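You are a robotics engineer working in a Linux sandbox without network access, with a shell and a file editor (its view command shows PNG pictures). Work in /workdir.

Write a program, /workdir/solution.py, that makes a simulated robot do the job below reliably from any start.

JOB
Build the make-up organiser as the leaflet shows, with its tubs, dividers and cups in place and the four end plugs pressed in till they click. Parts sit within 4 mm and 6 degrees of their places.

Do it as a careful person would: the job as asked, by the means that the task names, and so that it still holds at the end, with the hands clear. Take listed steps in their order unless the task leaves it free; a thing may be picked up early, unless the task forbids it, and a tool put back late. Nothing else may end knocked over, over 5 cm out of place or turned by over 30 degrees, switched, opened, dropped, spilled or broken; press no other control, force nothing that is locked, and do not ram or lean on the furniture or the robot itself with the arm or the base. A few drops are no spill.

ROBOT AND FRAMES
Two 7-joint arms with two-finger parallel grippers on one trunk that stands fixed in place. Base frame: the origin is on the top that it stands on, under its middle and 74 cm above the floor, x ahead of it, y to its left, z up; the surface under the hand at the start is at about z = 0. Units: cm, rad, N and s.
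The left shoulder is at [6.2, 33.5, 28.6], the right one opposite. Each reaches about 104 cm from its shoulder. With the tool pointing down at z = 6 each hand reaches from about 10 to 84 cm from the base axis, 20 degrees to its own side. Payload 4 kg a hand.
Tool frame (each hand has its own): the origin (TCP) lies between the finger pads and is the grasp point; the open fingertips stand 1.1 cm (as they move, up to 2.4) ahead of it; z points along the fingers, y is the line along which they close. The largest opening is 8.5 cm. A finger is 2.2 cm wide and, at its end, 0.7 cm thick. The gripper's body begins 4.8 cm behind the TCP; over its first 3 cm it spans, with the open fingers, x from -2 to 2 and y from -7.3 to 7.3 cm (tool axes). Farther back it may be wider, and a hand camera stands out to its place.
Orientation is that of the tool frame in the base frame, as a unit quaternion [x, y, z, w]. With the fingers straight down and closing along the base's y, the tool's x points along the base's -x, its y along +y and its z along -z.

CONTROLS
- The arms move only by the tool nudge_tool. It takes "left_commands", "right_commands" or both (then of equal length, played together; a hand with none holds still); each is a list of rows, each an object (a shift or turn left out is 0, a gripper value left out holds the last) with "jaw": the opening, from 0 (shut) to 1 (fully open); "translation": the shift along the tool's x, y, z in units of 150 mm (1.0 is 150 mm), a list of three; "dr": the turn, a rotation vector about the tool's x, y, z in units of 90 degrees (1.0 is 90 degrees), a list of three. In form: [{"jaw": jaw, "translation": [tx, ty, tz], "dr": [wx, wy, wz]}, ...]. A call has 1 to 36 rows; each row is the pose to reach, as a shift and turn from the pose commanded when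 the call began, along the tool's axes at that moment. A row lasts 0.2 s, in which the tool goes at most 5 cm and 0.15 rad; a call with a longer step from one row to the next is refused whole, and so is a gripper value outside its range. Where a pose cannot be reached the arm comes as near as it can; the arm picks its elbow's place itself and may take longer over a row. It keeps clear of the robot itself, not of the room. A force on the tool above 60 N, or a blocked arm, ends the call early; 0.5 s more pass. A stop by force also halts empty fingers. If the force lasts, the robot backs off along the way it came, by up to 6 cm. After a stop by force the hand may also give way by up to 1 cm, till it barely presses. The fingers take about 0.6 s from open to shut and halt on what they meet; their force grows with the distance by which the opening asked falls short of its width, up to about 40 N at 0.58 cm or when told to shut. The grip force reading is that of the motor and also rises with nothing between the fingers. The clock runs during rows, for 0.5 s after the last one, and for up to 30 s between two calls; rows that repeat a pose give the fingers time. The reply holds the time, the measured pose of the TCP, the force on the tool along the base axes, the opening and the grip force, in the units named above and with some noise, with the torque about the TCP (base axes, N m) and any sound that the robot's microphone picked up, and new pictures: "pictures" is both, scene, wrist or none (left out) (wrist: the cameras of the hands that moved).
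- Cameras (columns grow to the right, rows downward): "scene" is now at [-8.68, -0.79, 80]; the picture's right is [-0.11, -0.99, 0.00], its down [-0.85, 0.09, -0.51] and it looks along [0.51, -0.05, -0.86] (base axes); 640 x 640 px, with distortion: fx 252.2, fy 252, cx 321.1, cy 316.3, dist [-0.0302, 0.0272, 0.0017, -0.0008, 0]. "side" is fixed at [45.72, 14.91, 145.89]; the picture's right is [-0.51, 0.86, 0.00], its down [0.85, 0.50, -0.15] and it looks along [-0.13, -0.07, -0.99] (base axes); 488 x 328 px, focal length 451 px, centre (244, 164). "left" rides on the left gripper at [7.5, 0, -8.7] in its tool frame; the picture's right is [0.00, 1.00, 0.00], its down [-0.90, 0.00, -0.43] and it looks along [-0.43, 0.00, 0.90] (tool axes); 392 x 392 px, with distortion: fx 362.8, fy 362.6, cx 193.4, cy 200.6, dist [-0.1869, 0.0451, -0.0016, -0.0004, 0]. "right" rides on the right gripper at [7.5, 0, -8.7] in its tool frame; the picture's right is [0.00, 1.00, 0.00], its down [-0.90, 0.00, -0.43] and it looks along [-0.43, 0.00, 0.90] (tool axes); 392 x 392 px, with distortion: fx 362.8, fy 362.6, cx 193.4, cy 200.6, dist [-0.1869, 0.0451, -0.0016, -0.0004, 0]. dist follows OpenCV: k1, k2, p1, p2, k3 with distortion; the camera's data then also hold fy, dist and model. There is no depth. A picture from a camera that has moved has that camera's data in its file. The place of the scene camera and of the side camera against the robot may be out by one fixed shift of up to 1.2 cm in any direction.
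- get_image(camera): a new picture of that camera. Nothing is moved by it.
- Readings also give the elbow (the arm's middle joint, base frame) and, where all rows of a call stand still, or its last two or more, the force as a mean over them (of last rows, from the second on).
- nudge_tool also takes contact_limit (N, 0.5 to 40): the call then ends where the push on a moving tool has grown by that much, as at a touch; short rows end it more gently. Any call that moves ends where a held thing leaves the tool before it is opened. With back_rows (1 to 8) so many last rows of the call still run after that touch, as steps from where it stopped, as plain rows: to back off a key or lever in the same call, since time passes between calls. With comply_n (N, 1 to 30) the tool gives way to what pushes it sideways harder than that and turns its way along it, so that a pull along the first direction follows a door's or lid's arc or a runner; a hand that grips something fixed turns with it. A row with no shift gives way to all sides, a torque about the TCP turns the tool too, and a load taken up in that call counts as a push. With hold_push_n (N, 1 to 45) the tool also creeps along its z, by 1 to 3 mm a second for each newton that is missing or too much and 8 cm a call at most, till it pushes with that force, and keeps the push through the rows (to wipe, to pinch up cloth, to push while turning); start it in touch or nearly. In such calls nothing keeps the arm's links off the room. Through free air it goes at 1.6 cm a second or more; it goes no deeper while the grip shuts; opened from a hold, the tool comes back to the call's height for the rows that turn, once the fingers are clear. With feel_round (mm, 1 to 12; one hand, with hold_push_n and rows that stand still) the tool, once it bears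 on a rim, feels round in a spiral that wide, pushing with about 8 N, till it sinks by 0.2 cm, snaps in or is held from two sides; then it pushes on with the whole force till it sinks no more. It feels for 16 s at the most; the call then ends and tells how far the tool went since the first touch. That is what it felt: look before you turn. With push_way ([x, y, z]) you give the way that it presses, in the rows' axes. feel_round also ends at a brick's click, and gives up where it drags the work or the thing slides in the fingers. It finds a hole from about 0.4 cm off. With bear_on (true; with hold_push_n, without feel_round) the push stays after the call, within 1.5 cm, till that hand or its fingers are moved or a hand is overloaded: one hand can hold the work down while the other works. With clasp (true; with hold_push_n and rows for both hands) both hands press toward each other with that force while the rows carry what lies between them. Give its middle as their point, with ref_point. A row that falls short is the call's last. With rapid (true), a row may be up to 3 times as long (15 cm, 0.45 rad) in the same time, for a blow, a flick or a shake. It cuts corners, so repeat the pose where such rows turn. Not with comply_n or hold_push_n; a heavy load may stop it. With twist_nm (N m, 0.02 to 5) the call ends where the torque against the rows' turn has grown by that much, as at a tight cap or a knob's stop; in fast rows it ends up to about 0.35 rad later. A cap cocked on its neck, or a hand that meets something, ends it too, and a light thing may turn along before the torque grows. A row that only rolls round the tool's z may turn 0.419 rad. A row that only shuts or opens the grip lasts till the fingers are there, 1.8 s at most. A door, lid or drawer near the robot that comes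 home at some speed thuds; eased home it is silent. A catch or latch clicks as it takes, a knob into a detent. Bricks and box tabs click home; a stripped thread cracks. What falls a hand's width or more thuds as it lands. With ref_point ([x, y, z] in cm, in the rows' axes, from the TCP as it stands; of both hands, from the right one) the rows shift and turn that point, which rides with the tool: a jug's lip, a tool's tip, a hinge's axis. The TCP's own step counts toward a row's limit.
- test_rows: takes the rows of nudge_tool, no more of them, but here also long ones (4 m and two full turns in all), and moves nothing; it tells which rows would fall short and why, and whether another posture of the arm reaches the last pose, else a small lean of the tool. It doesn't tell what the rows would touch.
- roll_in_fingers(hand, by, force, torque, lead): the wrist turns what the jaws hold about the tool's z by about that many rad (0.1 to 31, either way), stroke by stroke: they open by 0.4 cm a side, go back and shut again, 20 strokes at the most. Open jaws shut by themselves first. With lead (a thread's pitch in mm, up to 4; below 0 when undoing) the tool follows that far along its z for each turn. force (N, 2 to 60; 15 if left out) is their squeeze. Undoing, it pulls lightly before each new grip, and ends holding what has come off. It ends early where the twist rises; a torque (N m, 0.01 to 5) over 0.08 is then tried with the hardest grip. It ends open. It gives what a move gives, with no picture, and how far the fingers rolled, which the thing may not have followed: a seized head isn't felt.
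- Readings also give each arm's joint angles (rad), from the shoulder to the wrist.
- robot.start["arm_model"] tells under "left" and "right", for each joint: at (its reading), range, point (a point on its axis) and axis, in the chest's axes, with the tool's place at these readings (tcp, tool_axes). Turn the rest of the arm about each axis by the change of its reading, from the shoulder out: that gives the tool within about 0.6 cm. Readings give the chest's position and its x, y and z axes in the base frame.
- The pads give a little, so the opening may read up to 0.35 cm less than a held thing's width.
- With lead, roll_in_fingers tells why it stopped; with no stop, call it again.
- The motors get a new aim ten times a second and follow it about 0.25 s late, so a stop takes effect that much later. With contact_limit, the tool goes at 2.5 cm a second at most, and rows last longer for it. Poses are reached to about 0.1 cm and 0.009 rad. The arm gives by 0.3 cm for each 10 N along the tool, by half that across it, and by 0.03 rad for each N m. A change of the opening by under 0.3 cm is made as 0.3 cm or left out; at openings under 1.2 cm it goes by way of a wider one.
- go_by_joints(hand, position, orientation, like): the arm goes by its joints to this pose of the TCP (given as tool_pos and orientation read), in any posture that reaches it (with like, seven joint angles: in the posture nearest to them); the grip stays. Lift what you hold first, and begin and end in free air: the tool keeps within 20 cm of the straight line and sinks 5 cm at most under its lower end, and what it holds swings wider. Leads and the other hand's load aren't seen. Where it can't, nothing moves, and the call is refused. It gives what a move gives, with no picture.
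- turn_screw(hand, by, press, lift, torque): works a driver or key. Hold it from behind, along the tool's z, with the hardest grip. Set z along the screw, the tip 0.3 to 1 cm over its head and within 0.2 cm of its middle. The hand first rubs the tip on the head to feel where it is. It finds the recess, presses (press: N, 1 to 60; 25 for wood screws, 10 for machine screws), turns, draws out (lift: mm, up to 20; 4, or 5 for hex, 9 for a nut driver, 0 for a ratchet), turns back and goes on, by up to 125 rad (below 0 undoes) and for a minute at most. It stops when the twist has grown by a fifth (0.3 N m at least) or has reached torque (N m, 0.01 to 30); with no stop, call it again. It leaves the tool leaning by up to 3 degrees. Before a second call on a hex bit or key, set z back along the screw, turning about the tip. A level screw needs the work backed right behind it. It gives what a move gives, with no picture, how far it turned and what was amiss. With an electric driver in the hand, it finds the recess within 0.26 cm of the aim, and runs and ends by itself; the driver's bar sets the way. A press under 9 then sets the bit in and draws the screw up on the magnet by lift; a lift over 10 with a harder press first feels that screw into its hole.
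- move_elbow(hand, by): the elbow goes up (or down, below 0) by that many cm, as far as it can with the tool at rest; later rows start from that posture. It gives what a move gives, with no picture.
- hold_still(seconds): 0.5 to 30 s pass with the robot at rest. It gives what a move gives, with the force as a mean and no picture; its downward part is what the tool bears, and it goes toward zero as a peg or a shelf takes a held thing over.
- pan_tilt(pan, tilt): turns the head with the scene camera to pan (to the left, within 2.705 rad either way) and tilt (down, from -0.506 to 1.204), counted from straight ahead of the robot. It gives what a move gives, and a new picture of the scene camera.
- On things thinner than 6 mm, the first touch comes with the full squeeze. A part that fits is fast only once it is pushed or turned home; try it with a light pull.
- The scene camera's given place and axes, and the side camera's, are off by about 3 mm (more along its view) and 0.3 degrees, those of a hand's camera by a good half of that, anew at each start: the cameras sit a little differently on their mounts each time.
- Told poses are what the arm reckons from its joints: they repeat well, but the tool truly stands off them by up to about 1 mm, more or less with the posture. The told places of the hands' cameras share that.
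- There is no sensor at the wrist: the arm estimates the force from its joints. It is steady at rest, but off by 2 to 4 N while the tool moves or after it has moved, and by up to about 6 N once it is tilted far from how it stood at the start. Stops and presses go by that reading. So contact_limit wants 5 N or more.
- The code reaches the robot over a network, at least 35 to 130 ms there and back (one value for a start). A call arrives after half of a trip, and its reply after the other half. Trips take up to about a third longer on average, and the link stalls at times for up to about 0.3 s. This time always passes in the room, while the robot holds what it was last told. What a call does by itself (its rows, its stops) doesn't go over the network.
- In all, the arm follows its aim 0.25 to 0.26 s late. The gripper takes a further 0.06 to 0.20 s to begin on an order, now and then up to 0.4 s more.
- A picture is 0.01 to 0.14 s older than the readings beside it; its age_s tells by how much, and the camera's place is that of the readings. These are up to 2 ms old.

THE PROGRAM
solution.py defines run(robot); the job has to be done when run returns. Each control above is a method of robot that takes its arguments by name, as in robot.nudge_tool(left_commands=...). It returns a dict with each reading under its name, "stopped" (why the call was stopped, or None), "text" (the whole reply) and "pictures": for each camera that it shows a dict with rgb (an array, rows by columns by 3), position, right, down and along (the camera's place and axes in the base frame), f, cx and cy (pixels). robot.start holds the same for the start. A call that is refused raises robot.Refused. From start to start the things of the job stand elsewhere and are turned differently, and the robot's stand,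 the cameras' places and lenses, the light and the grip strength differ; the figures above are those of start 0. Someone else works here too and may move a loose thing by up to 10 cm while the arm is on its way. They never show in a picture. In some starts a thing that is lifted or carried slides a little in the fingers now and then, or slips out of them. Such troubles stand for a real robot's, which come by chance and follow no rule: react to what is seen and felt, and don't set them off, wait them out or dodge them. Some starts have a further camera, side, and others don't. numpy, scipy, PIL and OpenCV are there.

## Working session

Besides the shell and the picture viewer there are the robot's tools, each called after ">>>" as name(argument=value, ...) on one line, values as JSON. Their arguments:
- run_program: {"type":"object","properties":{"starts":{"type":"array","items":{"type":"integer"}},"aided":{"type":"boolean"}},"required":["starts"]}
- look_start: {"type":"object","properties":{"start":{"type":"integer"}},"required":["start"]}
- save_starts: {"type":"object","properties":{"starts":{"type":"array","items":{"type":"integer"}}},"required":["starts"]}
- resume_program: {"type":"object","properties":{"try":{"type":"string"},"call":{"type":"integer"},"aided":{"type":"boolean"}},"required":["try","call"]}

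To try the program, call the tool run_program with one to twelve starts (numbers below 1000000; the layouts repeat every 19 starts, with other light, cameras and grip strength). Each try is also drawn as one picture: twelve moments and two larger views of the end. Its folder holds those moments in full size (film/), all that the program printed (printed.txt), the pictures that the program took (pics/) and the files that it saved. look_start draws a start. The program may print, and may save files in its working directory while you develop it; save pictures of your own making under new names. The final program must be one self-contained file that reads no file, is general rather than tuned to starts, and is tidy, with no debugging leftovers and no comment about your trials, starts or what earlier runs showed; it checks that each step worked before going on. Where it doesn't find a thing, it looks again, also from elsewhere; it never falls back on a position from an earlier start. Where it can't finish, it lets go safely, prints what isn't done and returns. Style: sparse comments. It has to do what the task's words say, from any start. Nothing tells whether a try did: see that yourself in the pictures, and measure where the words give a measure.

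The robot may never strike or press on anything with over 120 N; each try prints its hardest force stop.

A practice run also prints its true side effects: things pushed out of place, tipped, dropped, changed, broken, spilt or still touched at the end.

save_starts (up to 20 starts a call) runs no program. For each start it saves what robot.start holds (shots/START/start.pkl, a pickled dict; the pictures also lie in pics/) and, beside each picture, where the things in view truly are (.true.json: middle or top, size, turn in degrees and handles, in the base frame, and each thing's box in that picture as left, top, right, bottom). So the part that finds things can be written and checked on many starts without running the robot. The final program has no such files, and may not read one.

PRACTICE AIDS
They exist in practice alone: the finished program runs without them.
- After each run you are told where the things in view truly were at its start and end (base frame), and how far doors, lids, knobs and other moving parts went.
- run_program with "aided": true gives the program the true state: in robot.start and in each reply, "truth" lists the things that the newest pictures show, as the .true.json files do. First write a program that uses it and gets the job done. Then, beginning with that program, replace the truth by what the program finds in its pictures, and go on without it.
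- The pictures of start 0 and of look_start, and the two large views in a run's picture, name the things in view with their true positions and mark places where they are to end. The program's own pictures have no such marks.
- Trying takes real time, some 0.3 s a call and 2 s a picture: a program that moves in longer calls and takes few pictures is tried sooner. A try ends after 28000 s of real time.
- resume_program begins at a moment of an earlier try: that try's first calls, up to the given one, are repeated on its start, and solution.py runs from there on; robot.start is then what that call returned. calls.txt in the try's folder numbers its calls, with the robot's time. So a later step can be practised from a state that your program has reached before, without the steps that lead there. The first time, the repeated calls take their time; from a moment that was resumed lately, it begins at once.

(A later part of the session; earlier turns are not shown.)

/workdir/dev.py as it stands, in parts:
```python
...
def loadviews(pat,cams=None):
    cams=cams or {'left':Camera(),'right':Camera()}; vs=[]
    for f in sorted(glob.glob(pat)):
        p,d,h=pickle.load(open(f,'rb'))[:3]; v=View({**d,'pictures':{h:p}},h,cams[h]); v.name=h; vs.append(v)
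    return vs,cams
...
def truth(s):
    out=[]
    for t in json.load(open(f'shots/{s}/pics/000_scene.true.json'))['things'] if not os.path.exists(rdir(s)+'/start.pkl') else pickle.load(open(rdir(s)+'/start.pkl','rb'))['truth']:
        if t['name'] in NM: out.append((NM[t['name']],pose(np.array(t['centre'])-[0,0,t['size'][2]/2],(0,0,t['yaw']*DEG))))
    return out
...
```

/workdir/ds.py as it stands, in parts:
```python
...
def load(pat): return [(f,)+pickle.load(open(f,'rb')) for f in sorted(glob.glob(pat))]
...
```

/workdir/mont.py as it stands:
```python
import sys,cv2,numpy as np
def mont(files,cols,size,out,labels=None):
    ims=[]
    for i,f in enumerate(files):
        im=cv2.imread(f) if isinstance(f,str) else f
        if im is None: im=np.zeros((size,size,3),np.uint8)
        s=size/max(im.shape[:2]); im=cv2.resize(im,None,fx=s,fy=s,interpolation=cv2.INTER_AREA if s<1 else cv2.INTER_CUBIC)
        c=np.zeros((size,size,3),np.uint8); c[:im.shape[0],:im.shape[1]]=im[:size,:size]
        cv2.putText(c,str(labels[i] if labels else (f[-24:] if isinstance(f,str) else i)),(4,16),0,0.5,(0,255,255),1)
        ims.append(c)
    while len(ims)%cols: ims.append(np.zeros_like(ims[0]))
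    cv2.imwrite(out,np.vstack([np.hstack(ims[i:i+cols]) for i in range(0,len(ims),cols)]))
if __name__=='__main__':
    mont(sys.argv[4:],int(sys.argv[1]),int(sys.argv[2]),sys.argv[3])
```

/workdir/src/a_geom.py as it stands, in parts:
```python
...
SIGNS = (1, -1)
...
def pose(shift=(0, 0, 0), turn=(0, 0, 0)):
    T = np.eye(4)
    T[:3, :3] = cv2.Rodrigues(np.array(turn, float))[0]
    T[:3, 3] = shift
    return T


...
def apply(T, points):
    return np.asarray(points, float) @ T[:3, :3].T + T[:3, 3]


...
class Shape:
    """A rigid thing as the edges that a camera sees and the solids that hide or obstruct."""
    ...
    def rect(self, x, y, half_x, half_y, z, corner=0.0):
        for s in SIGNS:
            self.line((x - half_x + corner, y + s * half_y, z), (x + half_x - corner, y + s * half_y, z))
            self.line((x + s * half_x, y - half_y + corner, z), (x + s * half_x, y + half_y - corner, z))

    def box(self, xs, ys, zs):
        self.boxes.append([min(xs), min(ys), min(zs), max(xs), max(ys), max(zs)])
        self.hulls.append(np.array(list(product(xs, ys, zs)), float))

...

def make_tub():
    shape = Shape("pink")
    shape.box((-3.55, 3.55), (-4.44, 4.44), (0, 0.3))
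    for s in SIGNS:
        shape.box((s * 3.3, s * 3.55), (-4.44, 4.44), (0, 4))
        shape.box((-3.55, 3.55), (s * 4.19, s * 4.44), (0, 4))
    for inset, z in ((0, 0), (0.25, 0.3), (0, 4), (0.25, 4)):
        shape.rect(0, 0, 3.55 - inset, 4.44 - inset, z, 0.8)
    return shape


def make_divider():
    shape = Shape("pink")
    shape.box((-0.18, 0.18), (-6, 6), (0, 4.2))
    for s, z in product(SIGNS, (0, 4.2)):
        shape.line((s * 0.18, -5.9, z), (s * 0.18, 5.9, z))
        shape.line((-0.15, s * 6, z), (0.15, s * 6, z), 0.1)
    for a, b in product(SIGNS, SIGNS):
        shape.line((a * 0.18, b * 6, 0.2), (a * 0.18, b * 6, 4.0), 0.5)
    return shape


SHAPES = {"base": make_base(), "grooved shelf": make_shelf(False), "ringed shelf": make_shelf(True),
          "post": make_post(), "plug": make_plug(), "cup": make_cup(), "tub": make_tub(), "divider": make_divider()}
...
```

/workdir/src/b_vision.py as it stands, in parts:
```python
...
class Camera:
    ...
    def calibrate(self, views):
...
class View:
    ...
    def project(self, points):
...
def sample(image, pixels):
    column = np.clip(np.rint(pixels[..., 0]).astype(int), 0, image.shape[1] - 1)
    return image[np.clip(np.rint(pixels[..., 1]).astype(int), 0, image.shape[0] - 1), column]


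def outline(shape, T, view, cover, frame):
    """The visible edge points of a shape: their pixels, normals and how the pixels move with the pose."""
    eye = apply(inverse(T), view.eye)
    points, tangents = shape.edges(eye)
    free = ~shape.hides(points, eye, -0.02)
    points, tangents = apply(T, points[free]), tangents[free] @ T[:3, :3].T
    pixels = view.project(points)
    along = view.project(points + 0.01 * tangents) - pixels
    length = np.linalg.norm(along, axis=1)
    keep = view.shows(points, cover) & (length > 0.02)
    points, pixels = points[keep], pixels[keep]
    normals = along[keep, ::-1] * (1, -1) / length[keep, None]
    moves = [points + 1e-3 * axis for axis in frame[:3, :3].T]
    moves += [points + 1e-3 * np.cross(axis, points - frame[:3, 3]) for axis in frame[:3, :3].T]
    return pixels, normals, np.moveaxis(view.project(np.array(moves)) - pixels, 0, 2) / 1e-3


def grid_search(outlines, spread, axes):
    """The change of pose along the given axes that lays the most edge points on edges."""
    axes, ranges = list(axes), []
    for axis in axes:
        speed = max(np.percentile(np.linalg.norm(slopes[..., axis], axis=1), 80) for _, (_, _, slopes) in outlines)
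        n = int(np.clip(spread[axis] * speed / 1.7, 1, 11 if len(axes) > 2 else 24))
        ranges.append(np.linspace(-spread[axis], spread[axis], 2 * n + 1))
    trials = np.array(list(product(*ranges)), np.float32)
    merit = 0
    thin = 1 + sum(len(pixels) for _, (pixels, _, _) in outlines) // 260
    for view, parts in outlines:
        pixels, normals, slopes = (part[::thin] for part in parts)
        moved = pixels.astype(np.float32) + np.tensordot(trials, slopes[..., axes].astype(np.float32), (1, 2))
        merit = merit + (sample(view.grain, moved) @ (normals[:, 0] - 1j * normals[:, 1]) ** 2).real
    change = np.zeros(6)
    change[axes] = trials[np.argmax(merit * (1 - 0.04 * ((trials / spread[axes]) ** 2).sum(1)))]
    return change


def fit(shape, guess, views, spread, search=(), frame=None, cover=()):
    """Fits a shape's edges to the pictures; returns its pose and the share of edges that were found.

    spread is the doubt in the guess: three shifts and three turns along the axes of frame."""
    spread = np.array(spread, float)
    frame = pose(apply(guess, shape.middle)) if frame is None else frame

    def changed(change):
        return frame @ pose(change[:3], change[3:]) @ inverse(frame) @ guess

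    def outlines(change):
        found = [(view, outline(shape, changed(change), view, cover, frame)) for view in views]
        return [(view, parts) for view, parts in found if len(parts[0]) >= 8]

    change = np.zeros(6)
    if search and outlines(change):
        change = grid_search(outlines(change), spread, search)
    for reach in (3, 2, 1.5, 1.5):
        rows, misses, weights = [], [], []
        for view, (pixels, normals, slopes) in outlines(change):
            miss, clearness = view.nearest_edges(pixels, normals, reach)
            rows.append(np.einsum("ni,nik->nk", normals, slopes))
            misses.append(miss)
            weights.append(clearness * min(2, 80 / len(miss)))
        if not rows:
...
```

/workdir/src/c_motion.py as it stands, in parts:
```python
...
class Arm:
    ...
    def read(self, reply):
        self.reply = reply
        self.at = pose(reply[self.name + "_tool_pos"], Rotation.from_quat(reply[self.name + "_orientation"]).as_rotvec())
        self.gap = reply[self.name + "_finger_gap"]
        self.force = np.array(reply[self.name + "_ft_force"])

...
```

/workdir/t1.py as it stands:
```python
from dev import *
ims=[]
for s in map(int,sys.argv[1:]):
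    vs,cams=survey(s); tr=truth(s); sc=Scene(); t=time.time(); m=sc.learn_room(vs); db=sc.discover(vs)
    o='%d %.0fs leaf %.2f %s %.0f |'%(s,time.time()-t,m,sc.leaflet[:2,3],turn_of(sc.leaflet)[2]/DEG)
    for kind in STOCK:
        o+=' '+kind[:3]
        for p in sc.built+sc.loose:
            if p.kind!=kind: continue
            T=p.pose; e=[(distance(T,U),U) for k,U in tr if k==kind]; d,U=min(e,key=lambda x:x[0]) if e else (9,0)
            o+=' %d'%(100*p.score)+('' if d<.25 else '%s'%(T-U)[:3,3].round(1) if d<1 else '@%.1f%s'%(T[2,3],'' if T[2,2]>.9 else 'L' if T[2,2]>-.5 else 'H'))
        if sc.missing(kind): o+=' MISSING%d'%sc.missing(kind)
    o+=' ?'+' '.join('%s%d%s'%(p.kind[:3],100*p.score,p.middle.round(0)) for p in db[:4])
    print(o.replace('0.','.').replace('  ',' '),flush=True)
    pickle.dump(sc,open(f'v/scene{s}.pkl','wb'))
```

View /workdir/v/o.png

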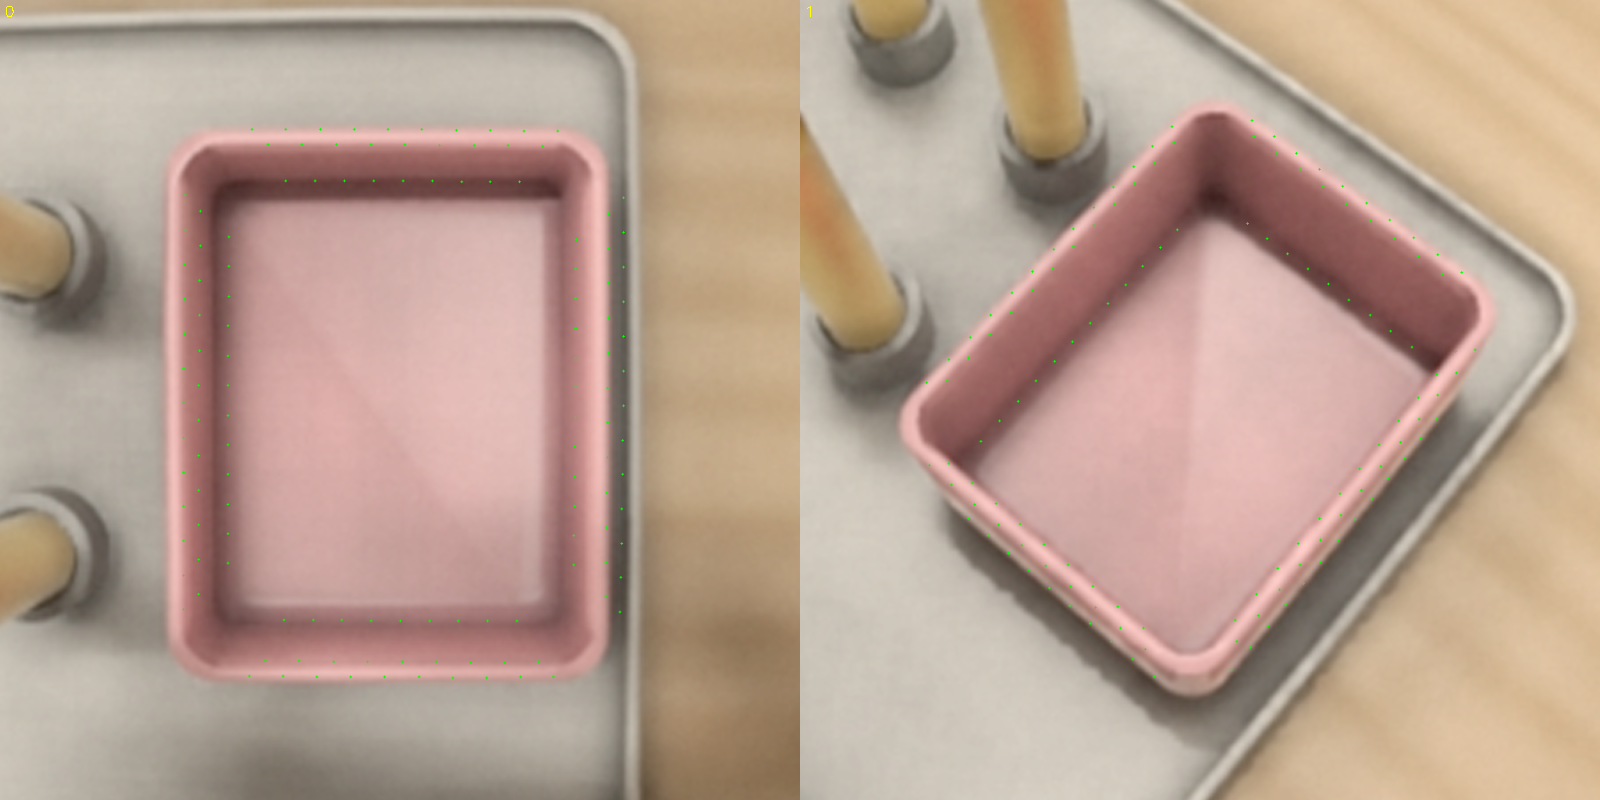

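```bash
cd /workdir && python3 - <<'E'
p='src/b_vision.py'; s=open(p).read()
s=s.replace('''    """The visible edge points of a shape: their pixels, normals and how the pixels move with the pose."""''','''    """The visible edge points of a shape: their pixels, normals and how the pixels move with the pose."""''')
a=s.index('def grid_search('); b=s.index('def fit(')
s=s[:a]+'''def inward(shape, T, view, pixels, normals):
    """Per edge point, the side of its normal on which the shape lies; 0 away from the silhouette."""
    mask = np.zeros(view.rgb.shape[:2], np.uint8)
    for hull in shape.hulls:
        cv2.fillConvexPoly(mask, cv2.convexHull(np.rint(view.project(apply(T, hull))).astype(np.int32)), 1)
    return sample(mask, pixels + 2.5 * normals).astype(int) - sample(mask, pixels - 2.5 * normals)


def grid_search(shape, T, outlines, spread, axes):
    """The change of pose along the given axes that lays edges on edges and the silhouette round its colour."""
    axes, ranges = list(axes), []
    for axis in axes:
        speed = max(np.percentile(np.linalg.norm(slopes[..., axis], axis=1), 80) for _, (_, _, slopes) in outlines)
        n = int(np.clip(spread[axis] * speed / 1.7, 1, 11 if len(axes) > 2 else 24))
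        ranges.append(np.linspace(-spread[axis], spread[axis], 2 * n + 1))
    trials = np.array(list(product(*ranges)), np.float32)
    merit = 0
    thin = 1 + sum(len(pixels) for _, (pixels, _, _) in outlines) // 260
    for view, parts in outlines:
        pixels, normals, slopes = (part[::thin] for part in parts)
        moved = pixels.astype(np.float32) + np.tensordot(trials, slopes[..., axes].astype(np.float32), (1, 2))
        merit = merit + (sample(view.grain, moved) @ (normals[:, 0] - 1j * normals[:, 1]) ** 2).real
        if shape.paint:
            side = inward(shape, T, view, pixels, normals)
            moved, step, paint = moved[:, side != 0], (1.5 * side[:, None] * normals)[side != 0], view.paint(shape.paint)
            merit = merit + (sample(paint, moved + step) - sample(paint, moved - step)).sum(1)
    change = np.zeros(6)
    change[axes] = trials[np.argmax(merit * (1 - 0.04 * ((trials / spread[axes]) ** 2).sum(1)))]
    return change


'''+s[b:]
s=s.replace("change = grid_search(outlines(change), spread, search)","change = grid_search(shape, guess, outlines(change), spread, search)")
open(p,'w').write(s)
p='src/a_geom.py'; s=open(p).read()
a=s.index('def make_tub('); b=s.index('def make_divider(')
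s=s[:a]+'''def make_tub():
    shape = Shape("pink")
    shape.box((-3.6, 3.6), (-4.5, 4.5), (0, 0.3))
    for s in SIGNS:
        shape.box((s * 3.35, s * 3.6), (-4.5, 4.5), (0, 4))
        shape.box((-3.6, 3.6), (s * 4.25, s * 4.5), (0, 4))
    for inset, z in ((0, 0), (0, 4), (0.25, 4)):
        shape.rect(0, 0, 3.6 - inset, 4.5 - inset, z, 0.8)
    return shape


'''+s[b:]
open(p,'w').write(s)
E
cat > t2.py <<'E'
from dev import *
vs,cams=loadviews('runs/004_start0/x*.pkl')
cams['left'].calibrate([v for v in vs if v.name=='left' and v.gap>8][:8])
tr=truth(0); U=[T for k,T in tr if k=='tub' and T[1,3]>0][0]
for v in vs[32:34]:
    T,su=fit(SHAPES['tub'],U,[v],(.3,.3,.001,.002,.002,.02),(0,1,5)); T2,su2=fit(SHAPES['tub'],U,[v],(.3,.3,.5,.002,.002,.02),(0,1,2)); print((T-U)[:3,3],su,(T2-U)[:3,3],su2)
    for ax,h in((0,3.6),(1,4.5)):
      for s in SIGNS:
        d=np.arange(-.5,.3,.02); P=np.zeros((len(d),21,3)); P[...,2]=4; P[...,ax]=s*(h+d[:,None]); P[...,1-ax]=np.linspace(-2,2,21)
        pr=cv2.remap(v.rgb,v.project(apply(T,P)).astype(np.float32),None,cv2.INTER_CUBIC).mean(1); g=np.linalg.norm(pr[2:]-pr[:-2],axis=1)
        print(ax,s,[(round(float(d[i+1]),2),int(g[i])) for i in range(1,len(g)-1) if g[i]>g[i-1] and g[i]>=g[i+1] and g[i]>3])
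E
python3 t2.py; sed -i "s/print(o.replace('0.','.')/print(re.sub(r'\\\\b0\\\\.','.',o)/" t1.py; tail -3 t1.py; (python3 t1.py 0 1 3 4 > v/a.txt &  python3 t1.py 8 9 10 13 > v/b.txt; wait); cat v/a.txt v/b.txt
```

```text
[-0.   -0.04 -0.  ] 0.8568749057353315 [-0.   -0.04 -0.18] 0.8960354764794694
0 1 [(-0.24, 31), (-0.06, 33)]
0 -1 [(-0.36, 19), (-0.3, 16), (-0.24, 15), (-0.06, 47), (-0.02, 53), (0.18, 10)]
1 1 [(-0.28, 24), (-0.24, 21), (-0.1, 27)]
1 -1 [(-0.36, 21), (-0.24, 38), (-0.06, 21), (0.16, 3)]
[-0.07 -0.04 -0.  ] 0.8827095984253119 [-0.09 -0.06 -0.1 ] 0.8932763585504753
0 1 [(-0.44, 6), (-0.26, 32), (-0.02, 35)]
0 -1 [(-0.4, 11), (-0.26, 32), (-0.02, 36), (0.12, 16), (0.22, 56)]
1 1 [(-0.4, 11), (-0.26, 38), (-0.02, 39), (0.12, 22), (0.24, 55)]
1 -1 [(-0.46, 11), (-0.26, 34), (-0.06, 14)]
    o+=' ?'+' '.join('%s%d%s'%(p.kind[:3],100*p.score,p.middle.round(0)) for p in db[:4])
    print(re.sub(r'\b0\.','.',o).replace('  ',' '),flush=True)
    pickle.dump(sc,open(f'v/scene{s}.pkl','wb'))
0 21s leaf .91 [55.2 -4.2] 0 | rin 75 bas 66[-.1 . -.3] gro 63 tub 82[-.1 . -.3] 73 cup 74 73 div 68@.5 57 pos 73 72 70 70 70 69 67 67 plu 80@.5 77@.5 76@.5 69@.2 ?
1 21s leaf .86 [49.8 10.4] 0 | rin 79 bas 62[-.4 -. -.2] gro 59[-.2 -.2 -.1] tub 83 72[ .1 .1 -.4] cup 72[-.4 -.3 . ] 70 div 64@.5 60[-.4 -.1 -.3] pos 73 72 71 70 69 69 68 67 plu 72@.7 69@.0 62@.2 55@.1 ?
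3 20s leaf .94 [50.2 .4] 0 | rin 78 bas 68 gro 65 tub 85[-. -.1 -.5] 76 cup 76 73 div 73 67@.4 pos 77 74 73 73 72 72 71 70 plu 81@.6 78@.1 78@.5 76@.5 ?
4 20s leaf .93 [50.2 1.8] 0 | rin 77 bas 70 gro 64 tub 82[-.1 -.3 -.4] 81 cup 75 74[ .2 -.1 .1] div 71 66@.5 pos 75 74 73 72 72 71 68 67 plu 80@.6 78@.6 77@.6 75@.5 ?
8 23s leaf .91 [45.2 -4.2] 0 | rin 77 bas 66 gro 63[ .1 .2 -.1] tub 78[ .1 .5 -. ] 75[-.1 . -.3] cup 71 69 div 58@.4 56[ .1 .2 -.2] pos 70 67 67 66 65[ .1 .2 -.1] 63[ .1 .3 -.1] 63[ .1 .3 -.1] MISSING1 plu 79@.5 73@.5 72@-.0 70@.4 ?pos46[24. 32. 5.]
9 21s leaf .89 [50.4 5.6] 0 | rin 78 bas 62 gro 60[ .2 .2 -.2] tub 85[ .3 -. -.5] 78[-.  .2 -.4] cup 73[ .2 .1 -. ] 70 div 66@.6 58 pos 73 71 71 69[ .1 .1 -.2] 69 68 68 68 plu 75@.4 72@-.1 66@.1 63@.6 ?
10 20s leaf .95 [50.2 .6] 0 | rin 76 bas 67 gro 63 tub 84[-.1 .4 -.6] 81[-.1 -. -.3] cup 73 70 div 65@.5 62 pos 71 70 70 69 68 67 65 63 plu 79@.5 79@.6 79@.5 74@.5 ?
13 22s leaf .89 [55.4 5. ] 0 | rin 77 bas 64 gro 64 tub 79 77 cup 74 71 div 59@.4 58 pos 72 71 71 70 70 69 68 67 plu 74@-.1 72@.1 72@.6 71@-.0 ?
```

```bash
cd /workdir && sed -i 's/for inset, z in ((0, 0), (0, 4), (0.25, 4)):/for inset, z in ((0.02, 0), (0.04, 4), (0.26, 4)):/' src/a_geom.py && python3 - <<'E'
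import pickle,numpy as np
np.set_printoptions(precision=1,suppress=True,linewidth=200)
for s in range(19):
    d=pickle.load(open(f'shots/{s}/start.pkl','rb'))
    print(s,np.array(d['left_tool_pos']),np.array(d['left_joint angles']),np.array(d['right_tool_pos']),np.array(d['right_joint angles']))
E
grep -h "go_by_joints" runs/00[67]*/calls.txt | awk '{printf "%s ",$2}'
```

```text
0 [45.8  2.8 25.1] [ 0.5  0.5 -0.3  1.4  0.1  1.3  2.4] [ 49.6 -38.3  32.2] [ 0.6  0.5  1.2  1.5 -0.5  1.5 -2.6]
1 [37.9 25.9 34.2] [ 2.2 -0.6  1.3  1.7  0.6  1.6  2.2] [ 44.8 -10.6  30.8] [ 0.1  0.4 -0.6  1.4  0.2  1.4  2.4]
2 [39.2 24.1 31.2] [-0.8  0.5 -1.6  1.7  0.5  1.5  2.3] [45.1 -8.8 27.3] [ 0.2  0.4 -0.5  1.5  0.2  1.3  2.4]
3 [42.6 17.3 26.7] [-0.2  0.4 -0.8  1.7  0.3  1.2  2.5] [ 43.8 -14.1  24.3] [ 0.   0.4 -0.6  1.7  0.3  1.2  2.4]
4 [43.2 15.7 29.7] [-0.1  0.3 -0.7  1.6  0.2  1.3  2.5] [ 48.5 -24.6  26.2] [-0.5  0.6 -1.2  1.6  0.6  1.4  2.4]
5 [48.  25.5 28.1] [-0.5  0.5 -1.   1.6  0.4  1.3  2.6] [ 43.2 -15.8  28.9] [-0.1  0.3 -0.7  1.6  0.2  1.3  2.5]
6 [40.9 21.1 31.9] [-0.6  0.4 -1.3  1.6  0.4  1.4  2.4] [45.  -9.6 25.1] [ 0.2  0.4 -0.5  1.5  0.2  1.2  2.4]
7 [48.5 38.7 29.4] [ 0.7  0.5  1.3  1.6 -0.5  1.4 -2.5] [44.9 -9.7 24.2] [ 0.2  0.5 -0.5  1.6  0.2  1.2  2.4]
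8 [54.1  6.  32.5] [ 0.3  0.6 -0.4  1.   0.2  1.6  2.5] [ 49.  -35.6  29.5] [ 0.7  0.5  1.2  1.6 -0.5  1.4 -2.6]
9 [49.2 23.2 27.1] [-0.5  0.7 -1.3  1.5  0.6  1.4  2.3] [ 43.5 -14.7  29.9] [-0.   0.3 -0.7  1.5  0.2  1.3  2.5]
10 [49.1 23.2 28. ] [-0.3  0.5 -0.9  1.5  0.4  1.3  2.6] [ 43.4 -15.1  25.2] [-0.   0.4 -0.7  1.7  0.2  1.2  2.5]
11 [43.2 15.8 29.7] [-0.1  0.3 -0.7  1.6  0.2  1.3  2.5] [ 44.3 -31.4  29.2] [-0.9  0.7 -1.6  1.7  0.7  1.5  2.4]
12 [46.  29.  33.4] [-0.7  0.4 -1.1  1.5  0.4  1.5  2.7] [ 44.  -13.2  26.9] [ 0.   0.4 -0.6  1.6  0.2  1.2  2.4]
13 [48.1 25.4 29.3] [-0.5  0.5 -1.1  1.5  0.4  1.4  2.5] [45.  -8.9 26.2] [ 0.2  0.4 -0.5  1.5  0.2  1.3  2.4]
14 [40.6 21.6 33.8] [-0.4  0.2 -1.   1.6  0.2  1.4  2.6] [ 43.  -16.2  27.2] [-0.1  0.4 -0.8  1.6  0.3  1.2  2.5]
15 [46.7 27.9 31.2] [-0.6  0.5 -1.1  1.5  0.4  1.4  2.6] [36.8 -8.3 33.4] [ 0.5  0.2 -0.3  1.5  0.1  1.4  2.4]
16 [44.5 11.6 23.9] [ 0.1  0.4 -0.5  1.6  0.2  1.2  2.4] [ 56.1 -44.9  25.3] [ 0.3  0.6  0.9  1.3 -0.5  1.4 -2.5]
17 [44.9 30.7 31.6] [-0.8  0.7 -1.6  1.6  0.7  1.6  2.4] [45.  -9.4 29.1] [ 0.2  0.4 -0.6  1.4  0.2  1.3  2.4]
18 [46.4 28.3 31.4] [-0.7  0.5 -1.2  1.5  0.4  1.4  2.6] [36.3 -9.9 34.8] [ 0.4  0.2 -0.4  1.5  0.1  1.4  2.4]
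10.0 12.7 7.2 9.9 5.4 7.9 5.1 9.3 6.0 8.5 6.5 9.1 17.3 20.1 5.7 20.5 6.8 9.2 5.5 8.0 4.8 10.1 6.0 8.4 6.2 9.0 5.1 7.8 5.7 9.0 6.1 21.3 7.4 10.0 5.6 8.7 
```

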